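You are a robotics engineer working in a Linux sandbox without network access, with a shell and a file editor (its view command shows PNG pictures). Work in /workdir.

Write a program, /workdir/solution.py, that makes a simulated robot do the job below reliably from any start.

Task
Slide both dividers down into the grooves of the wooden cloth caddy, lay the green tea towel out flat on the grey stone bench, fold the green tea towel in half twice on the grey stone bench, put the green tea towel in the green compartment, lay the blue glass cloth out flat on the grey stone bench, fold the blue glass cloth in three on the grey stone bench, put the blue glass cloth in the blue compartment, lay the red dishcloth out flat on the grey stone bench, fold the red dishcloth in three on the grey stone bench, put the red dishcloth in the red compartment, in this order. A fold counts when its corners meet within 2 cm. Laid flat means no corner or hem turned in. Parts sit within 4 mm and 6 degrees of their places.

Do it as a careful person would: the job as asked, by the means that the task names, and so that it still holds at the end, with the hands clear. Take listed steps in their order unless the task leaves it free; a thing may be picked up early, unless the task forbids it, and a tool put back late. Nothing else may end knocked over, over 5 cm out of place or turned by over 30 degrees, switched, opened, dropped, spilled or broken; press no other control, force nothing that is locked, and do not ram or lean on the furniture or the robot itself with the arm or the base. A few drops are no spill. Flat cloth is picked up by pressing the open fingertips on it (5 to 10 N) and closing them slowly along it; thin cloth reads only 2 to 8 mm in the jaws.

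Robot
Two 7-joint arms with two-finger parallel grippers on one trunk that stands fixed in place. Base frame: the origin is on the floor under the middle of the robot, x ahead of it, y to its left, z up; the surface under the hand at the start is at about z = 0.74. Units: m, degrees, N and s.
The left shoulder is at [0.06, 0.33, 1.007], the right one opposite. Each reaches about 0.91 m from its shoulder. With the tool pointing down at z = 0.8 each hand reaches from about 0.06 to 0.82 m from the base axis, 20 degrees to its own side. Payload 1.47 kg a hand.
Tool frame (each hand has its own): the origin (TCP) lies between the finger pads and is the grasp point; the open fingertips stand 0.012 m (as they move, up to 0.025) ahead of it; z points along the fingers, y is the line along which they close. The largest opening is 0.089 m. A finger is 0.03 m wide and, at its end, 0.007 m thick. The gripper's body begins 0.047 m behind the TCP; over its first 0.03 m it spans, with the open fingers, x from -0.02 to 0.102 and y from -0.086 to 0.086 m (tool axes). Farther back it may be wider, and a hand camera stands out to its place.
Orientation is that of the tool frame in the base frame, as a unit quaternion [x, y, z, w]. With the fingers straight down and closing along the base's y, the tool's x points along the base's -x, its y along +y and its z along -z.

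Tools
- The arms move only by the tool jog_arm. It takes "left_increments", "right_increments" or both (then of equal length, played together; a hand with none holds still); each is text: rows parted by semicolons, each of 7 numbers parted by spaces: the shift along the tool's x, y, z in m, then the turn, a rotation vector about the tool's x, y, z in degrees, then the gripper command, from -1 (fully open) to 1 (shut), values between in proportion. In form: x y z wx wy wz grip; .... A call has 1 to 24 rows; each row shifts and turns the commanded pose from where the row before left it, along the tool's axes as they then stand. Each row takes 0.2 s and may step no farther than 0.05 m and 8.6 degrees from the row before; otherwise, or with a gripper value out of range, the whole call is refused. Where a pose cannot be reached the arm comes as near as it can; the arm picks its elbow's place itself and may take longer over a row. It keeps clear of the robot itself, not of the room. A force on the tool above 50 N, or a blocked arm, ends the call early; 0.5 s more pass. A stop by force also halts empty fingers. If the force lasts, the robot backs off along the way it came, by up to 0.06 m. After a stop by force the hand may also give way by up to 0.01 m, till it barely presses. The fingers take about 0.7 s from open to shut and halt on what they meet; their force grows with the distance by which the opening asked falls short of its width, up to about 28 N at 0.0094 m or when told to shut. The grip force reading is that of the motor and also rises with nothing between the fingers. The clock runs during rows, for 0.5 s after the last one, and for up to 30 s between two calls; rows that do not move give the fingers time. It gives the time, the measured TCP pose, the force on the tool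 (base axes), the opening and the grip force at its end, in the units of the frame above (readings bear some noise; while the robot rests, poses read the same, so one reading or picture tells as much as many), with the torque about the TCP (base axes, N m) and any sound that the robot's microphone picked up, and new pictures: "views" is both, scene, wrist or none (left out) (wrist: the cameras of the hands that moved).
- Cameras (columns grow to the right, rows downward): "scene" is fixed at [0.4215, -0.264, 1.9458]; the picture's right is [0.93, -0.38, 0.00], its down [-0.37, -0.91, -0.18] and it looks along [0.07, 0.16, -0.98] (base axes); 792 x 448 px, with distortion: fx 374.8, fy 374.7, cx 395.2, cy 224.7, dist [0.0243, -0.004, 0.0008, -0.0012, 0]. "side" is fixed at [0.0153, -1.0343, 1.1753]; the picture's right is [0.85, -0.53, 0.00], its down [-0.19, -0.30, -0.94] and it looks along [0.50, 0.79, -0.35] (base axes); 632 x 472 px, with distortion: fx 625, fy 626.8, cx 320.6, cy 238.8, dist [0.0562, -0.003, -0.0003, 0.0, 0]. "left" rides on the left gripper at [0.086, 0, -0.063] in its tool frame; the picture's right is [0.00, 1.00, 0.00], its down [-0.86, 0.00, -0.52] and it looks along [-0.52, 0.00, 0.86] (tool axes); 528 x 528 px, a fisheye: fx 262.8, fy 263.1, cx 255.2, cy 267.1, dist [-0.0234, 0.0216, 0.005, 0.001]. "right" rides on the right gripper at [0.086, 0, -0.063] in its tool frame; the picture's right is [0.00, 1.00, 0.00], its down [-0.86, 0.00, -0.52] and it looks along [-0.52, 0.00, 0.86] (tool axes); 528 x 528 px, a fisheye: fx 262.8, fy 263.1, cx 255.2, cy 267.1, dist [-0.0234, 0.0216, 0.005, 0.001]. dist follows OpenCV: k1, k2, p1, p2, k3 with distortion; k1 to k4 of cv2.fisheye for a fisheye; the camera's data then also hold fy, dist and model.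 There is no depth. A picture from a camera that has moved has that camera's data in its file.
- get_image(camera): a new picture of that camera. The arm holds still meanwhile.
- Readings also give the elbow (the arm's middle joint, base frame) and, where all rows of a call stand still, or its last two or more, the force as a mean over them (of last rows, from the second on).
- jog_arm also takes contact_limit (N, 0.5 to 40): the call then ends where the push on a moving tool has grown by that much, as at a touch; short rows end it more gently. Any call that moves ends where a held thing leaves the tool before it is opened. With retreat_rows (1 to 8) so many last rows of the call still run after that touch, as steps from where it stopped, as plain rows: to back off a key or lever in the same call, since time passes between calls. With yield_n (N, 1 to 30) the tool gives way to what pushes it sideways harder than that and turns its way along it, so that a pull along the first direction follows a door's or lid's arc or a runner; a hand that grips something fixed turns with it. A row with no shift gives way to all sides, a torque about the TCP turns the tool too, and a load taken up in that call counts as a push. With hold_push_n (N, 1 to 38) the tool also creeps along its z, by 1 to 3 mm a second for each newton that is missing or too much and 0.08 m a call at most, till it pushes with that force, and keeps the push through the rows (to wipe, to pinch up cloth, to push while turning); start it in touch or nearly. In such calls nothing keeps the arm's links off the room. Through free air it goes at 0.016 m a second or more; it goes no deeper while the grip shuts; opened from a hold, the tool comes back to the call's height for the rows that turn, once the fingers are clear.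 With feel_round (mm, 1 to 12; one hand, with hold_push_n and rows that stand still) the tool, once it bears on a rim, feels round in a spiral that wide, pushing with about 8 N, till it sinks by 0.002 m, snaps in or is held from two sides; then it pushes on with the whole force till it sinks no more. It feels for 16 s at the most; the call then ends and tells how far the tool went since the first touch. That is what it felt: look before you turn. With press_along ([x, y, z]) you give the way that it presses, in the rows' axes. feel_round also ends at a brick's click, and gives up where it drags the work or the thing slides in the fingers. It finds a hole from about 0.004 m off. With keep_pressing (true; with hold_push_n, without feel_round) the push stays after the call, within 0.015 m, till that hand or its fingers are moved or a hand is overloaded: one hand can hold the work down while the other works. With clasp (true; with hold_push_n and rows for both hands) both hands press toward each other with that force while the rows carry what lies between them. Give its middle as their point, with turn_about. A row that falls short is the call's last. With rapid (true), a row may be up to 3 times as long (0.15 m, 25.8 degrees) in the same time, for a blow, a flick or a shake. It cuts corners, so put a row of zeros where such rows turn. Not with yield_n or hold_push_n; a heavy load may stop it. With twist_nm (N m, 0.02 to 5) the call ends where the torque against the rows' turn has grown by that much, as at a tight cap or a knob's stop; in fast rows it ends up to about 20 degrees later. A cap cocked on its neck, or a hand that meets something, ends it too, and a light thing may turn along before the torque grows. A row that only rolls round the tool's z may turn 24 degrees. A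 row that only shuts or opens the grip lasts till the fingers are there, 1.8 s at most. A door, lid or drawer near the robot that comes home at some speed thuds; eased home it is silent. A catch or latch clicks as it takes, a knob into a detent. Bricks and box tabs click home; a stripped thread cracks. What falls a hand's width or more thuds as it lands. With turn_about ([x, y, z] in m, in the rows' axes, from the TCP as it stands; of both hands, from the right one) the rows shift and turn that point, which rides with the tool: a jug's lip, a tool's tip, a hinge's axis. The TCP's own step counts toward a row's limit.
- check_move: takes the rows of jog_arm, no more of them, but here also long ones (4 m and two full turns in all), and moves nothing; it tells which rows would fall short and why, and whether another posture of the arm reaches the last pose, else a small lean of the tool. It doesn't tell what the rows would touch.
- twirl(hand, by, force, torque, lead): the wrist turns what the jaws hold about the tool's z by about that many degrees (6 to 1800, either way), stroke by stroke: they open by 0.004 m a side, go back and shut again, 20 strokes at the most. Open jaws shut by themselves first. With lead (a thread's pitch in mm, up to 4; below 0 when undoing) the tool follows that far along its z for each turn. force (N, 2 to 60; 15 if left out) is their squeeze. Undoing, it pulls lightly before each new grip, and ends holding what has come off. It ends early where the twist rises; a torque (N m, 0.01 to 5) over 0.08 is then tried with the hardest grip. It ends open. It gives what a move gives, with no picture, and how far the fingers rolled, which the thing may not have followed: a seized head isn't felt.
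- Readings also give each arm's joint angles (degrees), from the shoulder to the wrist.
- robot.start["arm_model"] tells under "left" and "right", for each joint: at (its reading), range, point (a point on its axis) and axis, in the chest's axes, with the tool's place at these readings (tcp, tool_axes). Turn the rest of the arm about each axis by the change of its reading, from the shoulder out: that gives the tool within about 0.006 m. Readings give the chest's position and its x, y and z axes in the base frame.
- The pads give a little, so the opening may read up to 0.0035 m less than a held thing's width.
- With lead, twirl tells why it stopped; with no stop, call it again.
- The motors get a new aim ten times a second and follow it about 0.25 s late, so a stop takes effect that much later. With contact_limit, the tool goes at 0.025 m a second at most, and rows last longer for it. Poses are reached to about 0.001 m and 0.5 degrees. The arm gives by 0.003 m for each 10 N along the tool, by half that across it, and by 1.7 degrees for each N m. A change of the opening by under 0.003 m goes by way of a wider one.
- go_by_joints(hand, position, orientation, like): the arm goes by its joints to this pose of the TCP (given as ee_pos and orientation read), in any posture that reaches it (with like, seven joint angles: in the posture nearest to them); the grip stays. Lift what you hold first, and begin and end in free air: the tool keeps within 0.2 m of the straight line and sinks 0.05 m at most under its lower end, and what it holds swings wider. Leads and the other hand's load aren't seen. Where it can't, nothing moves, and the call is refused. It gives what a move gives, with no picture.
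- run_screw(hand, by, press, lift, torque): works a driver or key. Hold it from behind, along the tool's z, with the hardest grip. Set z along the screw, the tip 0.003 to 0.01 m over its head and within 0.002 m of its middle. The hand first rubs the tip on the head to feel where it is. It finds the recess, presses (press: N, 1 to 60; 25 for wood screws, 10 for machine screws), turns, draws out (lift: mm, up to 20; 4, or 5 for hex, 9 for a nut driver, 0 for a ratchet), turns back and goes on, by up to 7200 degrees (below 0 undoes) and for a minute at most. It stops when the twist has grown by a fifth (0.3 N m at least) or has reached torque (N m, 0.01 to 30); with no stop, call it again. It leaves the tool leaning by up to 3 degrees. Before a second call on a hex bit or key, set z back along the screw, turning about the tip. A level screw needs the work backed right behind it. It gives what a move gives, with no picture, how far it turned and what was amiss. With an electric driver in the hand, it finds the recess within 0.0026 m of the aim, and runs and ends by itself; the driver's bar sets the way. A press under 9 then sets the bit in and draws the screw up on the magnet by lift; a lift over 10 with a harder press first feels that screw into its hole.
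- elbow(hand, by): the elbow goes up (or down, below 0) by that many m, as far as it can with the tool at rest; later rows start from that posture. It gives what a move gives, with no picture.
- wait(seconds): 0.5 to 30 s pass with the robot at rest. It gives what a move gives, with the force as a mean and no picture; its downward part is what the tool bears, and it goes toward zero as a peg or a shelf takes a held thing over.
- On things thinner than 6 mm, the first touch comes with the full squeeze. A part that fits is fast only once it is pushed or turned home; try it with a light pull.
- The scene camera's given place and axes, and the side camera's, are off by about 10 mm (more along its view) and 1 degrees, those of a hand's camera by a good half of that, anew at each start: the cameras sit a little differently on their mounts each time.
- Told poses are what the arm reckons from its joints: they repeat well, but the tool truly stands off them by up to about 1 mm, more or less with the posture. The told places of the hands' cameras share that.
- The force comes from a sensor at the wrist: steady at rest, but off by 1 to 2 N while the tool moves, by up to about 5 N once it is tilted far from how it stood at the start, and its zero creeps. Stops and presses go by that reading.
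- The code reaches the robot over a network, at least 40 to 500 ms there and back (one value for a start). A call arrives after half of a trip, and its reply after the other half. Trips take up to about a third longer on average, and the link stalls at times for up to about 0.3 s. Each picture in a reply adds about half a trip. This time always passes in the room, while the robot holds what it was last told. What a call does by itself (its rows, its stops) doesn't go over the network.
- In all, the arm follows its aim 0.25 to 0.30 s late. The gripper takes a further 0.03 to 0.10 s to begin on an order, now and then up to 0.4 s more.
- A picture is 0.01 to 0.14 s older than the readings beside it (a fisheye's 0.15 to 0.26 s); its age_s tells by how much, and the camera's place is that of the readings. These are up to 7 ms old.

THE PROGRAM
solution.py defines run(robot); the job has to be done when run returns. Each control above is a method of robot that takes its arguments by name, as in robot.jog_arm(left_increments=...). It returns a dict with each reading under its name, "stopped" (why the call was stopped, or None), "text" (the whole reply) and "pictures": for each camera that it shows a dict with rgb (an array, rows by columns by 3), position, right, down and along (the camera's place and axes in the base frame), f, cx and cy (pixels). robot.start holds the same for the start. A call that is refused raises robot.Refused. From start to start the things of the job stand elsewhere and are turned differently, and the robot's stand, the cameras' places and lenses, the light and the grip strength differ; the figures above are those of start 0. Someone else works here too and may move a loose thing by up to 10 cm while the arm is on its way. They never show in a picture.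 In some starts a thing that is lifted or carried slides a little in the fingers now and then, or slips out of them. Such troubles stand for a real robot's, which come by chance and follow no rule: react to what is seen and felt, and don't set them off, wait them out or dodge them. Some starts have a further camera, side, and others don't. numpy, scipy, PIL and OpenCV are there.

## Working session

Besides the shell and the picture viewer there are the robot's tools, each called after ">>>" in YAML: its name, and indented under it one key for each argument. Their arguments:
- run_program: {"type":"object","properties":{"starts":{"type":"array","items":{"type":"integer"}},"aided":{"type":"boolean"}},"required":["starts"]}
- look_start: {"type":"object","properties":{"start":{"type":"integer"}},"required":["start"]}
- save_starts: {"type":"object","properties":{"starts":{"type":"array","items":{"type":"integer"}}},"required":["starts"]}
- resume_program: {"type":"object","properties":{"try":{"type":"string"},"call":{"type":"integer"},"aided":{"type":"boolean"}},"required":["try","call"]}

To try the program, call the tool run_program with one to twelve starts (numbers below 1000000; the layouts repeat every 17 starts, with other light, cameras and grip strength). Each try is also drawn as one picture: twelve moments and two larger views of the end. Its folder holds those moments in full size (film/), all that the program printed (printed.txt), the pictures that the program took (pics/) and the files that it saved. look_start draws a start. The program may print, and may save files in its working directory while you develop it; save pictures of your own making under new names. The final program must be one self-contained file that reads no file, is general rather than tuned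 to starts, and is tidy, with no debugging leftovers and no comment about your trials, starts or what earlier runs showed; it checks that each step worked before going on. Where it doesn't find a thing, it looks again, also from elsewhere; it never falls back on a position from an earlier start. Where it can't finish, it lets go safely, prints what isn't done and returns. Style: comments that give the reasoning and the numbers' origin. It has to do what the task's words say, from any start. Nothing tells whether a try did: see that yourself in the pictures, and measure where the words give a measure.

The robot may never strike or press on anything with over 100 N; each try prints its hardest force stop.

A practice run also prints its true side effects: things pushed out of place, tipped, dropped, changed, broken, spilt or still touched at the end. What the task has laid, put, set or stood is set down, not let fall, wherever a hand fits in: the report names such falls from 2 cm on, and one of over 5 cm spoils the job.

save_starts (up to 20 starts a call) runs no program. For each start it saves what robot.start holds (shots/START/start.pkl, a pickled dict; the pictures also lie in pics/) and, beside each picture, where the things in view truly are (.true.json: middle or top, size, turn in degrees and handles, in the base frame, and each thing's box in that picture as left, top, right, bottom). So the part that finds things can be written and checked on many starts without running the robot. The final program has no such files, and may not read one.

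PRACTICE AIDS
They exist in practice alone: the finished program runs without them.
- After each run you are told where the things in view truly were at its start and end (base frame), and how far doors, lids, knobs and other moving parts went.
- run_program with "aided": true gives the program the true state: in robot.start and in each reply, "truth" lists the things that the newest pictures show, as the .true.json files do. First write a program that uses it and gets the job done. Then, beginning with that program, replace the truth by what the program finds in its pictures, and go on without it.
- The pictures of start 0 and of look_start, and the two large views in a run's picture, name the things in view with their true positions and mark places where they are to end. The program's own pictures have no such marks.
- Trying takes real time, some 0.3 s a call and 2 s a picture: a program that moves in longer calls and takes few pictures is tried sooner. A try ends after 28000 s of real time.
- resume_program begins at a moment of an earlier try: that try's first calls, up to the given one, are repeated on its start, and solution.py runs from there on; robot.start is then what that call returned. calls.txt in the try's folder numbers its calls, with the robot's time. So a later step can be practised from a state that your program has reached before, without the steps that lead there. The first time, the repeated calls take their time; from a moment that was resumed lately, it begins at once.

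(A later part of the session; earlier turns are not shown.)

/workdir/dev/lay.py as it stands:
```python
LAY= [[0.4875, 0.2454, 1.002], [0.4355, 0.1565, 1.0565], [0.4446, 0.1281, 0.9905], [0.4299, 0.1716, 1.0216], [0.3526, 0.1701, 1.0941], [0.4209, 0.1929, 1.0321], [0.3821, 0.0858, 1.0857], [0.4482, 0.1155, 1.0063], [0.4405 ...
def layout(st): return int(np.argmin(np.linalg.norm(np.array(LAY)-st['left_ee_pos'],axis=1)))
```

```bash
cd /workdir/runs; for d in 006*; do echo == $d; grep  "!\|STOP\|REFUS\|^bench\|depth\|seated\|TROUB" $d/log.txt | sed 's/{.*}//' | cut -c1-130; done; grep "^fit\|^spot" 006_start0/log.txt | cut -c1-150
```

```text
== 006_start0
bench 0.27900000000000014 0.8520000000000006 0.5480000000000006
#33 jog_arm  real 3/64 sim 61.1 STOP stopped in row 2 (right hand): the force on the tool changed by as much as was asked; the com
depth 0.026100000000000012 yaw err -0.04777850346081891
#35 jog_arm  real 3/68 sim 64.6 STOP stopped in row 2 (right hand): the force on the tool changed by as much as was asked; the com
depth 0.025599999999999956 yaw err 0.06556645288611662
#37 jog_arm  real 2/72 sim 68.0 STOP stopped in row 2 (right hand): the force on the tool changed by as much as was asked; the com
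depth 0.0262 yaw err -0.04777850346081891
#39 jog_arm  real 2/76 sim 71.4 STOP stopped in row 2 (right hand): the force on the tool changed by as much as was asked; the com
depth 0.026100000000000012 yaw err -0.04777850346081891
#41 jog_arm  real 2/79 sim 74.8 STOP stopped in row 2 (right hand): the force on the tool changed by as much as was asked; the com
depth 0.025999999999999912 yaw err -0.04777850346084733
#43 jog_arm  real 3/83 sim 78.4 STOP stopped in row 2 (right hand): the force on the tool changed by as much as was asked; the com
depth 0.025899999999999923 yaw err -0.16115679710489417
#45 jog_arm  real 3/87 sim 82.0 STOP stopped in row 2 (right hand): the force on the tool changed by as much as was asked; the com
depth 0.026599999999999957 yaw err -0.04777850346079049
TROUBLE the divider does not enter its grooves
== 006_start1
bench 0.3300000000000002 0.9030000000000007 0.5570000000000006
#47 jog_arm  real 2/83 sim 75.4 STOP stopped in row 2 (right hand): the force on the tool changed by as much as was asked; the com
depth 0.026899999999999924 yaw err -0.06676084268951854
#49 jog_arm  real 2/86 sim 78.6 STOP stopped in row 2 (right hand): the force on the tool changed by as much as was asked; the com
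depth 0.026999999999999913 yaw err 0.00429728410063035
#51 jog_arm  real 2/90 sim 81.8 STOP stopped in row 2 (right hand): the force on the tool changed by as much as was asked; the com
depth 0.026699999999999946 yaw err -0.0667608426894617
#53 jog_arm  real 2/94 sim 85.2 STOP stopped in row 2 (right hand): the force on the tool changed by as much as was asked; the com
depth 0.027100000000000013 yaw err -0.31767330077389033
#55 jog_arm  real 2/98 sim 88.3 STOP stopped in row 2 (right hand): the force on the tool changed by as much as was asked; the com
depth 0.026899999999999924 yaw err 0.09416616547594003
#57 jog_arm  real 2/101 sim 91.5 STOP stopped in row 2 (right hand): the force on the tool changed by as much as was asked; the co
depth 0.02739999999999998 yaw err 0.25514562874803914
#59 jog_arm  real 2/105 sim 94.7 STOP stopped in row 2 (right hand): the force on the tool changed by as much as was asked; the co
depth 0.026799999999999935 yaw err -0.31767330077389033
TROUBLE the divider does not enter its grooves
== 006_start11
bench 0.31800000000000017 0.9060000000000007 0.5930000000000006
#47 jog_arm  real 3/80 sim 68.7 STOP stopped in row 2 (right hand): the force on the tool changed by as much as was asked; the com
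depth 0.044499999999999984 yaw err -0.042399787042924686
seated? [ 0.0004 -0.0013]
seated? [-0.0206  0.0091]
#63 jog_arm  real 3/105 sim 90.5 STOP stopped in row 2 (right hand): the force on the tool changed by as much as was asked; the co
depth 0.04459999999999997 yaw err 0.038698097461519865
seated? [ 0.0006 -0.0011]
seated? [ 0.001  -0.0002]
== 006_start16
bench 0.2250000000000001 0.8040000000000006 0.5480000000000006
#33 jog_arm  real 3/60 sim 52.8 STOP stopped in row 2 (right hand): the force on the tool changed by as much as was asked; the com
depth 0.025999999999999912 yaw err -0.09535699168759493
#35 jog_arm  real 3/64 sim 55.9 STOP stopped in row 2 (right hand): the force on the tool changed by as much as was asked; the com
depth 0.025899999999999923 yaw err 0.01922421683954667
#37 jog_arm  real 2/68 sim 59.0 STOP stopped in row 2 (right hand): the force on the tool changed by as much as was asked; the com
depth 0.026100000000000012 yaw err 0.13380313399599686
#39 jog_arm  real 2/71 sim 62.0 STOP stopped in row 2 (right hand): the force on the tool changed by as much as was asked; the com
depth 0.026100000000000012 yaw err 0.13380313399602528
#41 jog_arm  real 2/75 sim 65.1 STOP stopped in row 2 (right hand): the force on the tool changed by as much as was asked; the com
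depth 0.02629999999999999 yaw err -0.20994026252660092
#43 jog_arm  real 2/78 sim 68.1 STOP stopped in row 2 (right hand): the force on the tool changed by as much as was asked; the com
depth 0.025899999999999923 yaw err 0.24837953075072505
#45 jog_arm  real 2/81 sim 71.2 STOP stopped in row 2 (right hand): the force on the tool changed by as much as was asked; the com
depth 0.026100000000000012 yaw err -0.20994026252660092
TROUBLE the divider does not enter its grooves
== 006_start5
bench 0.2250000000000001 0.8040000000000006 0.5900000000000006
#47 jog_arm  real 3/81 sim 74.0 STOP stopped in row 2 (right hand): the force on the tool changed by as much as was asked; the com
depth 0.019299999999999984 yaw err -0.2455012301414854
#49 jog_arm  real 2/84 sim 77.0 STOP stopped in row 2 (right hand): the force on the tool changed by as much as was asked; the com
depth 0.023699999999999943 yaw err 0.2582636637122704
#51 jog_arm  real 2/88 sim 80.1 STOP stopped in row 2 (right hand): the force on the tool changed by as much as was asked; the com
depth 0.02399999999999991 yaw err 0.006278491503621808
#53 jog_arm  real 2/91 sim 83.1 STOP stopped in row 2 (right hand): the force on the tool changed by as much as was asked; the com
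depth 0.02289999999999992 yaw err 0.006278491503636019
#55 jog_arm  real 2/95 sim 86.2 STOP stopped in row 2 (right hand): the force on the tool changed by as much as was asked; the com
depth 0.02410000000000001 yaw err -0.5665422361260823
#57 jog_arm  real 2/98 sim 89.1 STOP stopped in row 2 (right hand): the force on the tool changed by as much as was asked; the com
depth 0.021499999999999964 yaw err 0.5791198321938396
#59 jog_arm  real 3/102 sim 92.1 STOP stopped in row 2 (right hand): the force on the tool changed by as much as was asked; the co
depth 0.023799999999999932 yaw err -0.3147988318491457
TROUBLE the divider does not enter its grooves
== 006_start6
bench 0.27000000000000013 0.8550000000000006 0.5000000000000006
#47 jog_arm  real 3/83 sim 73.6 STOP stopped in row 2 (right hand): the force on the tool changed by as much as was asked; the com
depth 0.046499999999999986 yaw err -0.3468795802353384
seated? [ 0.0016 -0.0018]
seated? [0.0446 0.0089]
#63 jog_arm  real 2/108 sim 95.7 STOP stopped in row 2 (right hand): the force on the tool changed by as much as was asked; the co
depth 0.023299999999999987 yaw err -0.023014577218916088
#65 jog_arm  real 3/112 sim 98.7 STOP stopped in row 2 (right hand): the force on the tool changed by as much as was asked; the co
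depth 0.019899999999999918 yaw err -0.18495630970743093
#67 jog_arm  real 3/116 sim 101.7 STOP stopped in row 2 (right hand): the force on the tool changed by as much as was asked; the c
depth 0.023599999999999954 yaw err 0.13894497343358125
#69 jog_arm  real 2/120 sim 104.8 STOP stopped in row 2 (right hand): the force on the tool changed by as much as was asked; the c
depth 0.023799999999999932 yaw err -0.3468795802353526
#71 jog_arm  real 2/124 sim 107.8 STOP stopped in row 2 (right hand): the force on the tool changed by as much as was asked; the c
depth 0.023599999999999954 yaw err 0.22290958822466678
#73 jog_arm  real 2/127 sim 110.5 STOP stopped in row 2 (right hand): the force on the tool changed by as much as was asked; the c
depth 0.016699999999999937 yaw err -0.023014577218901877
#75 jog_arm  real 2/131 sim 113.5 STOP stopped in row 2 (right hand): the force on the tool changed by as much as was asked; the c
depth 0.02399999999999991 yaw err -0.0230145772189303
TROUBLE the divider does not enter its grooves
spot caddy [ 0.546 -0.206] 197.0 0.89
spot caddy [ 0.55  -0.206] 197.0 0.79
spot caddy [ 0.55 -0.2 ] 197.0 0.63
spot caddy [ 0.542 -0.2  ] 197.0 0.53
fit caddy [  0.5455  -0.2034 196.9563   0.0025   0.0016   0.0007  -0.1356   0.1007  -0.2573] n [203. 502.] median miss 0.157
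spot caddy [ 0.5455 -0.2034] 196.95630194654186 0.86
fit caddy [  0.5439  -0.2042 196.9613   0.0025   0.0016   0.0007  -0.1356   0.1007  -0.2573] n [ 64. 123.] median miss 0.261
fit caddy [  0.5455  -0.2034 196.9563  -0.003   -0.0011   0.0011   0.0802  -0.4598  -0.6226] n [118. 314.] median miss 0.342
spot tray [ 0.478 -0.55 ] 174.0 0.37
spot tray [ 0.482 -0.558] 174.0 0.75
fit divider [ 0.4854 -0.5349] 173.06 ends -0.14449999999999996 0.17450000000000032
fit divider [ 0.4802 -0.5786] 172.95 ends -0.14449999999999996 0.16950000000000032
fit divider [ 0.5152 -0.5389] 172.93 ends -0.14449999999999996 0.17350000000000032
spot caddy [ 0.5455 -0.2034] 196.95630194654186 0.76
fit caddy [  0.5459  -0.2036 197.0587   0.0025   0.0016   0.0007  -0.1356   0.1007  -0.2573] n [ 36. 144.] median miss 0.191
```

```bash
cd /workdir/dev && ls -la . src && wc -l src/*.py && cat build.py devlog.py
```

```text
.:
total 104
drwxr-xr-x 3 agent agent  4096 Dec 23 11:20 .
drwxr-xr-x 7 agent agent  4096 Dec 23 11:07 ..
-rw-r--r-- 1 agent agent  3234 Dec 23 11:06 base0.py
-rw-r--r-- 1 agent agent   537 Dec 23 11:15 build.py
-rw-r--r-- 1 agent agent  3272 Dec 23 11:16 devlog.py
-rw-r--r-- 1 agent agent  1461 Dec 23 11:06 e1.py
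-rw-r--r-- 1 agent agent  2126 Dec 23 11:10 e2.py
-rw-r--r-- 1 agent agent  1488 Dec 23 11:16 e3.py
-rw-r--r-- 1 agent agent    76 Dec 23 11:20 e4.py
-rw-r--r-- 1 agent agent  1863 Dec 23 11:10 kin0.py
-rw-r--r-- 1 agent agent   536 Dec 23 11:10 lay.py
-rw-r--r-- 1 agent agent 39318 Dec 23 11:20 lib.py
-rw-r--r-- 1 agent agent   826 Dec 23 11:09 mont.py
drwxr-xr-x 2 agent agent  4096 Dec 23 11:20 src
-rw-r--r-- 1 agent agent   746 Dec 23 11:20 t.py
-rw-r--r-- 1 agent agent   632 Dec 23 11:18 tools.py

src:
total 60
drwxr-xr-x 2 agent agent  4096 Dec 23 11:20 .
drwxr-xr-x 3 agent agent  4096 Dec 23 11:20 ..
-rw-r--r-- 1 agent agent  8602 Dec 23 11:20 a_motion.py
-rw-r--r-- 1 agent agent  4449 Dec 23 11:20 b_vision.py
-rw-r--r-- 1 agent agent 12305 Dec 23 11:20 c_caddy.py
-rw-r--r-- 1 agent agent  4742 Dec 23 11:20 e_work.py
-rw-r--r-- 1 agent agent  5404 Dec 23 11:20 f_dividers.py
  214 src/a_motion.py
   90 src/b_vision.py
  223 src/c_caddy.py
   97 src/e_work.py
  114 src/f_dividers.py
  738 total
import sys,glob,re,os
os.chdir('/workdir/dev')
src="\n\n".join(open(f).read() for f in sorted(glob.glob('src/*.py')))
if '--final' in sys.argv:
    src="\n".join(l for l in src.split("\n") if not l.rstrip().endswith('#DEV'))
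else:
    src=src.replace("def run(robot)","def main(robot)")+open('devlog.py').read()+open('lay.py').read()
    open('lib.py','w').write(src)
    if '--lib' in sys.argv: sys.exit()
    for f in sys.argv[1:]: src+="\n"+open(f).read()
compile(src,'solution.py','exec')
open('/workdir/solution.py','w').write(src)

# ======== development logger (never in the final build)
import time, pickle, traceback
np.set_printoptions(precision=4, suppress=True, linewidth=200)
class Dev:
    def __init__(s): s.f = None
    def open(s, robot):
        s.r = robot; s.start = robot.start; s.Refused = robot.Refused; s.n = 0; s.f = open("log.txt", "w"); s.t0 = time.time()
        s.truth = {}; s.last = robot.start; s.focus = None
        if "arm_model" not in s.start:
            s.start = dict(robot.wait(seconds=0.5)); s.last = s.start
            s.start["arm_model"] = {"left": {"point": [[.06, .33, 0]], "axis": [[0, 0, -1]]}, "right": {"point": [[.06, -.33, 0]], "axis": [[0, 0, 1]]}}
        s.keep(s.start)
    def log(s, *a):
        if s.f: print(*a, file=s.f, flush=True)
        else: print(*a)
    def img(s, name, rgb):
        if s.f: cv2.imwrite(f"d{s.n:04d}_{name}.jpg", np.ascontiguousarray(np.clip(rgb, 0, 255).astype(np.uint8)[..., ::-1]))
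    def keep(s, out):
        seen = {}
        for t in out.get("truth") or []: seen.setdefault(t["name"], []).append(t)
        s.truth.update(seen); s.seen = seen
        for cam, p in (out.get("pictures") or {}).items():
            q = dict(p); q["rgb"] = cv2.imencode(".jpg", p["rgb"][..., ::-1], [cv2.IMWRITE_JPEG_QUALITY, 97, cv2.IMWRITE_JPEG_SAMPLING_FACTOR, cv2.IMWRITE_JPEG_SAMPLING_FACTOR_444])[1]
            pickle.dump({"pic": q, "read": {k: v for k, v in s.last.items() if k not in ("pictures", "text", "truth")}, "truth": seen}, open(f"p{s.n:04d}_{cam}.pkl", "wb"))
    def cloth(s, colour):
        return [t for k, v in s.truth.items() for t in v if k.startswith(colour) and "own_corners" in t][0]
    def __getattr__(s, name):
        f = getattr(s.r, name)
        def call(**kw):
            t = time.time(); out = f(**kw); s.n += 1
            if "left_ee_pos" in out: s.last = out
            s.keep(out); L = s.last
            k = {a: (b.count(";") + 1 if a.endswith("increments") else b) for a, b in kw.items()}
            s.log(f"#{s.n} {name} {k} real {time.time()-t:.0f}/{time.time()-s.t0:.0f} sim {L['time_s']}" + (f" STOP {out['stopped']}" if out.get("stopped") else ""))
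            for h in HANDS:
                if name != "check_move" and (h + "_increments" in kw or kw.get("hand") == h):
                    s.log("     ", h[0], L[h+"_ee_pos"], "F", L[h+"_contact_force"], "T", L[h+"_wrist_torque"], "gap", L[h+"_finger_gap"], L[h+"_finger_force"], "elb", np.round(L[h+"_elbow"], 2), np.round(L[h+"_joint angles"]).astype(int))
            for line in out["text"].split("\n"):
                if not line.startswith(("left_", "right_", "time_s", "chest", "taken", "stopped")) and "joints allow" not in line: s.log("      !", line)
            if out.get("pictures") and s.focus:
                for k, v in s.seen.items():
                    if k.startswith(s.focus) and "own_corners" in v[0]: s.log("      TRUE", v[0]["own_corners"], "open", v[0]["lies_open"], "top", v[0]["top_z"], {a: b for a, b in v[0].items() if a not in ("name", "own_corners", "lies_open", "top_z", "corners")})
            return out
        return call
DEV = Dev()
def run(robot):
    DEV.open(robot)
    try: main(DEV)
    except Exception:
        DEV.log(traceback.format_exc()); print(traceback.format_exc()[-400:])
```

```bash
cd /workdir/dev && cat src/a_motion.py src/b_vision.py
```

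```text
import time

import cv2
import numpy as np
from scipy import ndimage
from scipy.optimize import least_squares
from scipy.spatial.transform import Rotation

HANDS = ("left", "right")
OTHER = {"left": "right", "right": "left"}
SIDE = {"left": 1.0, "right": -1.0}
FULL_GAP = 0.089
BENCH_Z = 0.74
UP = np.array([0.0, 0.0, 1.0])


class Trouble(Exception):
    """A step went wrong in a way that calls for a new look and a new attempt."""


# ---------------------------------------------------------------- geometry

def norm(v):
    return float(np.linalg.norm(v))


def unit(v):
    return np.asarray(v, float) / max(norm(v), 1e-9)


def heading(deg):
    return np.array([np.cos(np.radians(deg)), np.sin(np.radians(deg))])


def bearing(v):
    return float(np.degrees(np.arctan2(v[1], v[0])))


def across(v):
    return np.array([-v[1], v[0]])


def wrap(deg, period=360.0):
    return (deg + period / 2) % period - period / 2


def at(xy, z):
    """Plan positions (one or many) lifted to the height z."""
    xy = np.asarray(xy, float)[..., :2]
    return np.concatenate([xy, np.broadcast_to(z, xy.shape[:-1])[..., None]], axis=-1)


def turned(rotvec_deg):
    return Rotation.from_rotvec(rotvec_deg, degrees=True).as_matrix()


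def tool_axes(yaw, lean=(0.0, 0.0)):
    """Fingers down, turned by yaw, then swung |lean| degrees toward the plan direction lean.

    The camera then looks toward heading(yaw) and the jaws close across that direction.
    """
    return turned([lean[1], -lean[0], 0]) @ turned([0, 0, yaw]) @ np.diag([-1.0, 1.0, -1.0])


def tip_length(gap):
    """Fingertips ahead of the TCP: an arc from 25 mm (shut) to 12 mm (open), per the data sheet."""
    return 0.025 - 0.013 * (gap / FULL_GAP) ** 2.6


class Pose:
    """Where a hand is or shall go. yaw is not wrapped, so that it also tells the way round."""

    def __init__(self, p, yaw, lean=(0.0, 0.0), gap=0.0):
        self.p, self.yaw = np.array(p, float), float(yaw)
        self.lean, self.gap = np.array(lean, float), float(gap)

    def but(self, **changes):
        return Pose(**{**vars(self), **changes})

    def shifted(self, by):
        return self.but(p=self.p + by)

    def toward(self, goal, part):
        return Pose(**{k: v + (vars(goal)[k] - v) * part for k, v in vars(self).items()})

    @property
    def axes(self):
        return tool_axes(self.yaw, self.lean)

    @property
    def tip(self):
        return self.p + self.axes[:, 2] * tip_length(self.gap)


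def tip_pose(tip, yaw, lean=(0.0, 0.0), gap=0.0):
    """The pose that brings the point between the fingertips to tip."""
    return Pose(np.asarray(tip) - tool_axes(yaw, lean)[:, 2] * tip_length(gap), yaw, lean, gap)


# ---------------------------------------------------------------- arms

class Arms:
    """Turns poses in the base frame into rows of jog_arm, and keeps the newest readings."""

    def __init__(self, robot):
        self.robot, self.read = robot, robot.start
        chest = np.array(self.read["chest position"])
        model = robot.start["arm_model"]
        self.shoulder = {h: chest + model[h]["point"][0] for h in HANDS}
        # The arms are mirror images: their first and last joints count in opposite senses.
        self.sense = {h: model[h]["axis"][0][2] for h in HANDS}
        self.asked_gap = {h: FULL_GAP for h in HANDS}

    def gap(self, hand):
        return self.read[hand + "_finger_gap"]

    def force(self, hand):
        return np.array(self.read[hand + "_contact_force"])

    def axes(self, hand):
        return Rotation.from_quat(self.read[hand + "_orientation"]).as_matrix()

    def pose(self, hand):
        p, axes = np.array(self.read[hand + "_ee_pos"]), self.axes(hand)
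        lean = unit(axes[:2, 2]) * np.degrees(np.arctan2(norm(axes[:2, 2]), -axes[2, 2]))
        yaw = bearing(-(turned([lean[1], -lean[0], 0]).T @ axes)[:, 0])
        by_wrist = self.middle_yaw(hand, p) - self.sense[hand] * self.read[hand + "_joint angles"][6]
        return Pose(p, by_wrist + wrap(yaw - by_wrist), lean, self.asked_gap[hand])

    def middle_yaw(self, hand, p):
        """The yaw at which the last joint stands mid-range; it turns 175 degrees either way."""
        return bearing(np.asarray(p)[:2] - self.shoulder[hand][:2]) + 180

    def yaws(self, hand, p, yaw, period=180.0, slack=25.0):
        """All yaws equal to this one, up to period, that leave the last joint some slack."""
        middle = self.middle_yaw(hand, p)
        options = middle + wrap(yaw - middle, period) + period * np.arange(-2, 3)
        return [float(y) for y in options if abs(y - middle) <= 175 - slack]

    def stretch(self, hand, pose):
        """Distance from shoulder to wrist. By arm_model the arm spans 0.644 m when straight, and
        the wrist lies 0.247 m behind the TCP and 0.076 m off the tool's axis, on the near side."""
        along = pose.axes[:, 2]
        out = pose.p - 0.247 * along - self.shoulder[hand]
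        radial = unit(at(out, 0.0))
        return norm(out - 0.076 * unit(np.cross(along, np.cross(UP, radial))))

    def reaches(self, hand, pose):
        return 0.16 < self.stretch(hand, pose) < 0.632

    def within_reach(self, hand, pose):
        """The pose, leaning outward about the fingertips no more than the arm needs."""
        outward = heading(self.middle_yaw(hand, pose.p) - 180)
        for degrees in range(0, 56, 2):
            option = tip_pose(pose.tip, pose.yaw, pose.lean + outward * degrees, pose.gap)
            if self.stretch(hand, option) < 0.625:
                break
        return option

    def play(self, rows, **options):
        """rows: for each hand a list of (shift, turn, opening) in tool axes."""
        text = {h + "_increments": "; ".join(
            " ".join(f"{v:.5f}" for v in (*shift, *turn, np.clip(1 - 2 * gap / FULL_GAP, -1, 1)))
            for shift, turn, gap in rows[h]) for h in rows}
        self.read = self.robot.jog_arm(**text, **options)
        for hand in rows:
            self.asked_gap[hand] = rows[hand][-1][2]
        return self.read["stopped"]

    def move(self, *waypoints, speed=0.24, **options):
        """Go through waypoints ({hand: Pose}) in straight lines. Tells whether a touch ended it."""
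        hands = [h for h in HANDS if any(h in w for w in waypoints)]
        track = [{h: self.pose(h) for h in hands}]
        for waypoint in waypoints:
            start = track[-1]
            goal = {**start, **waypoint}
            # A row lasts 0.2 s and may hold 0.05 m and 8.6 degrees.
            count = max(max(norm(goal[h].p - start[h].p) / (0.2 * speed),
                            (abs(goal[h].yaw - start[h].yaw) + norm(goal[h].lean - start[h].lean)) / 8.3)
                        for h in hands)
            count = max(1, int(np.ceil(count)))
            track += [{h: start[h].toward(goal[h], (i + 1) / count) for h in hands} for i in range(count)]
        for first in range(0, len(track) - 1, 24):
            part = track[first:first + 25]
            rows = {h: [(a[h].axes.T @ (b[h].p - a[h].p),
                         Rotation.from_matrix(a[h].axes.T @ b[h].axes).as_rotvec(degrees=True), b[h].gap)
                        for a, b in zip(part, part[1:])] for h in hands}
            stopped = self.play(rows, **options)
            if stopped and "contact_limit" in options:
                return True
            if stopped:
                raise Trouble(stopped)
        return False

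    def go(self, hand, *poses, **options):
        return self.move(*({hand: pose} for pose in poses), **options)

    def set_gap(self, gaps):
        self.play({h: [(np.zeros(3), np.zeros(3), gap)] for h, gap in gaps.items()})

    def swing(self, hand, pose):
        """Go there through free air and arrive with the elbow upright, where it clears the walls.
        Straight moves let the elbow wander, so every cycle of work holds one of these."""
        middle, sense = self.middle_yaw(hand, pose.p), self.sense[hand]
        upright = [sense * (middle - 180), 10.0, 0.0, 100.0, 0.0, 80.0, sense * (middle - pose.yaw)]
        try:
            self.read = self.robot.go_by_joints(hand=hand, position=pose.p.tolist(), like=upright,
                                                orientation=Rotation.from_matrix(pose.axes).as_quat().tolist())
        except self.robot.Refused as e:  #DEV
            DEV.log("SWING REFUSED", e); self.go(hand, pose.but(gap=self.asked_gap[hand]))  #DEV
        except self.robot.Refused:
            self.go(hand, pose.but(gap=self.asked_gap[hand]))
        if self.read["stopped"]:
            raise Trouble(self.read["stopped"])
# ---------------------------------------------------------------- pictures

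class View:
    """A picture with its camera. mount (shift in m, turn in degrees, in the camera's own axes)
    corrects the told place of the camera."""

    def __init__(self, picture, mount=np.zeros(6)):
        self.picture, self.rgb = picture, picture["rgb"]
        told = np.array([picture[k] for k in ("right", "down", "along")], float).T
        told = Rotation.from_matrix(told).as_matrix()
        self.position = np.asarray(picture["position"], float) + told @ mount[:3]
        self.axes = told @ turned(mount[3:])
        self.fisheye = picture.get("model") == "fisheye"

    def pixels(self, points):
        """Columns and rows of points in the base frame; far off the picture for what is not in view."""
        pic = self.picture
        q = (np.asarray(points, float) - self.position) @ self.axes
        k = np.r_[pic.get("dist", []), np.zeros(5)]
        off_axis = np.hypot(q[..., 0], q[..., 1]) + 1e-12
        angle = np.arctan2(off_axis, q[..., 2])
        if self.fisheye:
            a2 = angle ** 2
            scale = angle * (1 + a2 * (k[0] + a2 * (k[1] + a2 * (k[2] + a2 * k[3])))) / off_axis
            x, y = q[..., 0] * scale, q[..., 1] * scale
        else:
            depth = np.maximum(q[..., 2], 1e-3)
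            u, v = q[..., 0] / depth, q[..., 1] / depth
            r2 = u * u + v * v
            scale = 1 + r2 * (k[0] + r2 * (k[1] + r2 * k[4]))
            x = u * scale + 2 * k[2] * u * v + k[3] * (r2 + 2 * u * u)
            y = v * scale + 2 * k[3] * u * v + k[2] * (r2 + 2 * v * v)
        out = np.stack([pic["f"] * x + pic["cx"], pic.get("fy", pic["f"]) * y + pic["cy"]], axis=-1)
        out[angle > 1.05] = -1000  # the fisheye's picture circle ends about 61 degrees off its axis
        return out

    def sample(self, points, layer=None):
        """The picture (or a layer of its size) at a two-dimensional array of points."""
        layer = self.rgb if layer is None else layer
        return cv2.remap(layer.astype(np.float32), self.pixels(points).astype(np.float32), None, cv2.INTER_LINEAR)

    def sees(self, points):
        """Which points are in the picture and, for a hand's camera, above the fingers in it."""
        px = self.pixels(points)
        rows, columns = self.rgb.shape[:2]
        last_row = self.picture["cy"] + 0.10 * self.picture["f"] if self.fisheye else rows - 2
        return (px[..., 0] > 1) & (px[..., 0] < columns - 2) & (px[..., 1] > 1) & (px[..., 1] < last_row)


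class Grid:
    """A patch of a level plane, for seeing pictures from straight above. Rows go along x."""

    def __init__(self, low, high, z, cell):
        self.low, self.cell = np.array(low, float), cell
        x, y = (np.arange(low[i], high[i], cell) for i in (0, 1))
        self.xy = np.stack(np.meshgrid(x, y, indexing="ij"), axis=-1)
        self.points = at(self.xy, z)

    def value(self, layer, xy):
        index = (np.asarray(xy) - self.low) / self.cell
        flat = index.reshape(-1, 2).T
        return ndimage.map_coordinates(layer.astype(np.float32), flat, order=1).reshape(index.shape[:-1])

    def disc(self, radius):
        size = 2 * int(round(radius / self.cell)) + 1
        return cv2.getStructuringElement(cv2.MORPH_ELLIPSE, (size, size))


def balanced(picture):
    """The picture with its colour cast and exposure taken out: the stone becomes a grey of 120."""
    view = View(picture)
    grid = Grid((0.34, -0.95), (0.78, 0.48), BENCH_Z, 0.008)
    distance = np.linalg.norm(grid.points - view.position, axis=-1)
    rgb = view.sample(grid.points)[view.sees(grid.points) & (distance < 2.5 * (view.position[2] - BENCH_Z))]
    pale = rgb[(rgb.min(axis=1) > 0.72 * rgb.max(axis=1)) & (rgb.min(axis=1) > 25)]
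    if len(pale) < 30:
        return picture
    return {**picture, "rgb": (picture["rgb"] * (120 / np.median(pale, axis=0))).astype(np.float32)}


def tint(rgb, colour):
    """How strongly a pixel shows the colour, whatever the brightness: about 0 for stone, walls and
    white, 0.3 to 0.6 for the dyed cloths and the caddy's floors."""
    r, g, b = np.moveaxis(np.asarray(rgb, np.float32), -1, 0)
    if colour == "green":
        return (g - np.maximum(r, b)) / (g + 8)
    if colour == "blue":
        return (b - np.maximum(r, g)) / (b + 8)
    # Wood is reddish too, but its green stands well above its blue.
    return (r - g - 1.5 * np.abs(g - b)) / (r + 8)
```

```bash
cd /workdir/dev && cat src/c_caddy.py
```

```text
# ---------------------------------------------------------------- the caddy

# The caddy's make, in its own axes: u runs along the dividers, v from the red end to the green.
CADDY_HALF = np.array([0.152, 0.210])
CADDY_WALL = 0.006
CADDY_FLOOR = BENCH_Z + 0.005
CADDY_RIM = BENCH_Z + 0.050
COMPARTMENTS = {"green": (0.1188, 0.170), "blue": (-0.0286, 0.112), "red": (-0.1477, 0.112)}  # middle, width in v
GROOVES = (0.0305, -0.0882)
LINING_HALF_LENGTH = 0.1365  # the coloured floors end short of the walls ...
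LINING_INSET = 0.002  # ... and of the dividers


class Frame:
    """Place and turn of a thing on the bench."""

    def __init__(self, x, y, yaw):
        self.centre, self.yaw = np.array([x, y], float), float(yaw)
        self.u = heading(yaw)
        self.v = across(self.u)

    def to_base(self, uv):
        return self.centre + np.asarray(uv, float) @ np.array([self.u, self.v])

    def to_own(self, xy):
        return (np.asarray(xy, float)[..., :2] - self.centre) @ np.array([self.u, self.v]).T

    def apart(self, other, period=360.0):
        """How far points 0.15 m from the middle differ between the two."""
        return norm(self.centre - other.centre) + 0.15 * abs(np.radians(wrap(self.yaw - other.yaw, period)))


def woodiness(rgb):
    r, g, b = np.moveaxis(np.asarray(rgb, np.float32), -1, 0)
    return np.minimum(g - b, 3 * (r - g) + 0.1 * r) / (r + 8)


def best_match(grid, layers, template, yaws, half):
    """Slide and turn template(uv) over the layers; gives the best frame and its score."""
    count = int(half / grid.cell)
    offsets = np.stack(np.meshgrid(*[np.arange(-count, count + 1) * grid.cell] * 2, indexing="ij"), axis=-1)
    layers = cv2.copyMakeBorder(layers.astype(np.float32), *[count] * 4, cv2.BORDER_CONSTANT)
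    best = (None, -np.inf)
    for yaw in yaws:
        weights = template(Frame(0, 0, yaw).to_own(offsets)).astype(np.float32)
        score = cv2.matchTemplate(layers, weights, cv2.TM_CCORR) / weights[weights > 0].sum()
        peak = np.unravel_index(score.argmax(), score.shape)
        if score[peak] > best[1]:
            best = (Frame(*grid.xy[peak], yaw), float(score[peak]))
    return best


def spot_caddy(view, near=None):
    """The caddy to about 5 mm, by its three floors and its rim; None if it is not in the picture."""
    def template(uv):
        beyond = (np.abs(uv) - CADDY_HALF).max(axis=-1)
        floors = [(np.abs(uv[..., 0]) < LINING_HALF_LENGTH) & (np.abs(uv[..., 1] - middle) < width / 2 - LINING_INSET)
                  for middle, width in COMPARTMENTS.values()]
        rim = 3.0 * (np.abs(beyond + 0.004) < 0.005) - 2.0 * (np.abs(beyond - 0.009) < 0.005)
        return np.stack([np.where(f, 1.0, -0.5 * (beyond < 0.02)) for f in floors] + [rim], axis=-1)

    def search(low, high, cell, yaws):
        grid = Grid(low, high, CADDY_FLOOR, cell)
        floor, rim = view.sample(grid.points), view.sample(at(grid.xy, CADDY_RIM))
        layers = np.stack([tint(floor, c) > 0.14 for c in COMPARTMENTS] + [woodiness(rim) > 0.12], axis=-1)
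        return best_match(grid, layers, template, yaws, 0.28)

    if near is None:
        frame, _ = search((0.1, -0.9), (1.0, 0.9), 0.01, np.arange(0, 360, 5))
    else:
        frame, _ = search(near.centre - 0.42, near.centre + 0.42, 0.01, near.yaw + np.arange(-40, 41, 5))
    frame, score = search(frame.centre - 0.3, frame.centre + 0.3, 0.004, frame.yaw + np.arange(-5, 6, 1))
    DEV.log("spot caddy", frame.centre, frame.yaw, round(score, 2))  #DEV
    return frame if score > 0.22 else None


def lining_edges(view, caddy, reach, colours, walls):
    """Where the edges of the coloured floors show, looked for within reach of where caddy puts them.
    walls: v of the dividers that stand in it. Gives the model's points and normals, and the pixels."""
    steps = np.linspace(-reach, reach, 41)
    eye, found = caddy.to_own(view.position), []
    for colour in colours:
        middle, width = COMPARTMENTS[colour]
        half = np.array([LINING_HALF_LENGTH, width / 2 - LINING_INSET])
        sides = [(np.array([0, middle]) + n * half + across(n) * t, n)
                 for n in np.array([[1.0, 0], [-1, 0], [0, 1], [0, -1]])
                 for t in np.arange(0.015 - abs(across(n) @ half), abs(across(n) @ half) - 0.014, 0.006)]
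        uv, normal = (np.array(a) for a in zip(*sides))
        # The line of sight has to leave by the open top without crossing a wall or a divider.
        at_rim = uv + (eye - uv) * (CADDY_RIM - CADDY_FLOOR) / (view.position[2] - CADDY_FLOOR)
        keep = (np.abs(at_rim) < CADDY_HALF - CADDY_WALL - 0.003).all(axis=1)
        for v in walls:
            keep &= (at_rim[:, 1] - v) * np.sign(uv[:, 1] - v) > 0.007
        keep &= view.sees(at(caddy.to_base(uv), CADDY_FLOOR))
        if not keep.any():
            continue
        uv, normal = uv[keep], normal[keep]
        profile = view.sample(at(caddy.to_base(uv[:, None] + steps[:, None] * normal[:, None]), CADDY_FLOOR))
        inner, outer = profile[:, :6].mean(axis=1), profile[:, -6:].mean(axis=1)
        keep = (tint(inner, colour) > 0.14) & (tint(outer, colour) < 0.1)
        if keep.sum() < 5:
            continue
        # The share of floor colour in each sample, blind to how brightly the wood is lit.
        wood = unit(np.median(outer[keep], axis=0))
        own = inner - np.outer(inner @ wood, wood)
        share = np.einsum("nsc,nc->ns", profile, own) / ((own ** 2).sum(axis=1)[:, None] + 1e-6)
        offset = (np.clip(2 * share - 0.5, 0, 1).mean(axis=1) - 0.5) * (2 * reach * 41 / 40)
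        pixels = view.pixels(at(caddy.to_base(uv + offset[:, None] * normal), CADDY_FLOOR))
        found.append(np.hstack([uv, normal, pixels])[keep])
    found = np.vstack(found) if found else np.zeros((0, 6))
    return found[:, :2], found[:, 2:4], found[:, 4:]


def fit_caddy(pictures, caddy, mount, free, colours=tuple(COMPARTMENTS), walls=()):
    """Fit the floors' edges in pictures of one camera. free names what may change: "caddy", "mount".
    Gives both, or None where the edges do not fit."""
    # The mounts are off by some 5 to 10 mm and 0.5 to 1 degree; a tight prior holds a part fixed.
    spread = np.r_[np.array([0.05, 0.05, 10]) * (1 if "caddy" in free else 1e-5),
                   np.repeat([0.006, 0.6], 3) * (1 if "mount" in free else 1e-4)]
    first = np.r_[caddy.centre, caddy.yaw, mount]

    def misses(z):
        x, out = first + z * spread, []
        for picture, (uv, normal, seen) in zip(pictures, edges):
            view, frame = View(picture, x[3:]), Frame(*x[:3])
            a, b = (view.pixels(at(frame.to_base(p), CADDY_FLOOR)) for p in (uv, uv + 0.002 * normal[:, ::-1]))
            along = (b - a) / (np.linalg.norm(b - a, axis=1, keepdims=True) + 1e-9)
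            out.append((seen - a)[:, 0] * along[:, 1] - (seen - a)[:, 1] * along[:, 0])
        return np.concatenate(out + [0.2 * z])

    z = np.zeros(9)
    for reach in (0.016, 0.009, 0.006, 0.006):
        x = first + z * spread
        edges = [lining_edges(View(p, x[3:]), Frame(*x[:3]), reach, colours, walls) for p in pictures]
        normals = np.abs(np.vstack([e[1] for e in edges]))
        if normals.sum(axis=0).min() < 6:
            return None
        z = least_squares(misses, z, loss="soft_l1", f_scale=0.3, max_nfev=25).x
    x = first + z * spread
    DEV.log("fit caddy", x, "n", normals.sum(axis=0), "median miss", np.median(np.abs(misses(z))).round(3))  #DEV
    return (Frame(*x[:3]), x[3:]) if np.median(np.abs(misses(z))) < 0.6 else None


# ---------------------------------------------------------------- the dividers and the bench

DIVIDER_HALF_LENGTH = 0.1445
DIVIDER_HEIGHT = 0.045
DIVIDER_TOP = BENCH_Z + 0.049  # as it stands in its tray
TRAY_HALF = np.array([0.165, 0.05])
BENCH_DEPTH = 0.564


def spot_tray(view, caddy, near=None):
    """The pink tray to about 1 cm; None if it is not in the picture."""
    def template(uv):
        beyond = (np.abs(uv) - TRAY_HALF).max(axis=-1)
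        return np.where(beyond < 0, 1.0, -1.0 * (beyond < 0.03))

    low, high = ((0.1, -1.0), (1.0, 0.9)) if near is None else (near.centre - 0.35, near.centre + 0.35)
    grid = Grid(low, high, BENCH_Z + 0.01, 0.006)
    r, g, b = np.moveaxis(view.sample(grid.points), -1, 0)
    # Pink has more red and more blue than green; stone, wood and the red cloth lack the one or the other.
    pink = (r > 1.2 * g) & (r < 1.95 * g) & (b > 0.92 * g) & (r > 1.08 * b) & (r > 35)
    pink &= (np.abs(caddy.to_own(grid.xy)) > CADDY_HALF).any(axis=-1)
    frame, score = best_match(grid, pink, template, np.arange(0, 180, 3), 0.21)
    DEV.log("spot tray", frame.centre, frame.yaw, round(score, 2))  #DEV
    return frame if score > 0.2 else None


def fit_divider(view, guess, top):
    """The bright top edge of an upright divider, within 12 mm of guess and seen from above, or None."""
    frame = guess
    for reach in (0.012, 0.004):
        u, v = np.arange(-0.18, 0.1801, 0.0005), np.arange(-0.02, 0.0201, 0.00025)
        uv = np.stack(np.meshgrid(u, v, indexing="ij"), axis=-1)
        white = view.sample(at(frame.to_base(uv), top)).min(axis=-1)
        smooth = ndimage.gaussian_filter(white, (6, 4))
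        # A 5 mm edge stands out against what lies 6 mm (24 samples) to either side.
        ridge = smooth - np.maximum(np.roll(smooth, 24, axis=1), np.roll(smooth, -24, axis=1))
        rows = np.flatnonzero(np.abs(u) < 0.125)[::10]
        peaks = np.where(np.abs(v) < reach, ridge[rows], -np.inf).argmax(axis=1)
        if np.median(ridge[rows, peaks] / (smooth[rows, peaks] + 5)) < 0.15:
            return None
        middles = []
        for row, peak in zip(rows, peaks):
            band = slice(peak - 20, peak + 21)
            above = np.clip((smooth[row, band] - smooth[row, peak]) / max(ridge[row, peak], 1) + 0.6, 0, 0.3)
            middles.append(v[band] @ above / above.sum())
        slope, offset = least_squares(lambda x: x[0] * u[rows] + x[1] - middles, [0, np.median(middles)],
                                      loss="soft_l1", f_scale=2e-4).x
        line = ndimage.map_coordinates(white, [np.arange(len(u)), (slope * u + offset - v[0]) / 0.00025],
                                       order=1, mode="nearest")
        rise = ndimage.gaussian_filter1d(np.log(line + 20), 2, order=1)
        shifts = np.arange(-0.03, 0.03, 0.0002)
        ends = np.interp(shifts - DIVIDER_HALF_LENGTH, u, rise) - np.interp(shifts + DIVIDER_HALF_LENGTH, u, rise)
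        shift = shifts[ends.argmax()]
        frame = Frame(*frame.to_base([shift, offset + slope * shift]), frame.yaw + np.degrees(np.arctan(slope)))
    DEV.log("fit divider", frame.centre, round(frame.yaw, 2), "ends", u[:140][rise[:140].argmax()], u[-140:][rise[-140:].argmin()])  #DEV
    return frame


def bench_limits(across_view, end_view):
    """x of the bench's front edge and of the wall behind it, from a view across the bench, and y of
    the wall at its left end, from a view toward that."""
    grid = Grid((0.12, -0.1), (1.05, 0.8), BENCH_Z, 0.003)
    x, y = grid.xy[:, 0, 0], grid.xy[0, :, 1]

    def profile(view, where, axis):
        """The typical colour along one axis of the bench; the median passes over what lies on it."""
        hidden = np.repeat(~(view.sees(grid.points) & where)[..., None], 3, axis=-1)
        line = np.ma.median(np.ma.masked_array(view.sample(grid.points) + 3, hidden), axis=axis)
        known = np.flatnonzero((~hidden[..., 0]).sum(axis=axis) > 15)
        return np.array([np.interp(np.arange(len(line)), known, line.data[known, c]) for c in range(3)])

    def wall_foot(r, g, b):
        """A wall's foot is a dark crease, beyond which the hue turns from greenish to bluish."""
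        return 2 * ndimage.gaussian_filter1d(np.log(g), 3, order=2) + ndimage.gaussian_filter1d(np.log(b / g), 3, order=1)

    along_x = profile(across_view, (y < 0.3)[None, :], 1)
    front = x[np.where((x > 0.18) & (x < 0.45), ndimage.gaussian_filter1d(along_x[1], 1.5, order=1), -np.inf).argmax()]
    back = x[np.where(np.abs(x - front - BENCH_DEPTH) < 0.03, wall_foot(*along_x), -np.inf).argmax()]
    along_y = profile(end_view, ((x > front + 0.02) & (x < back - 0.02))[:, None], 0)
    return float(front), float(back), float(y[np.where(y > 0.42, wall_foot(*along_y), -np.inf).argmax()])
```

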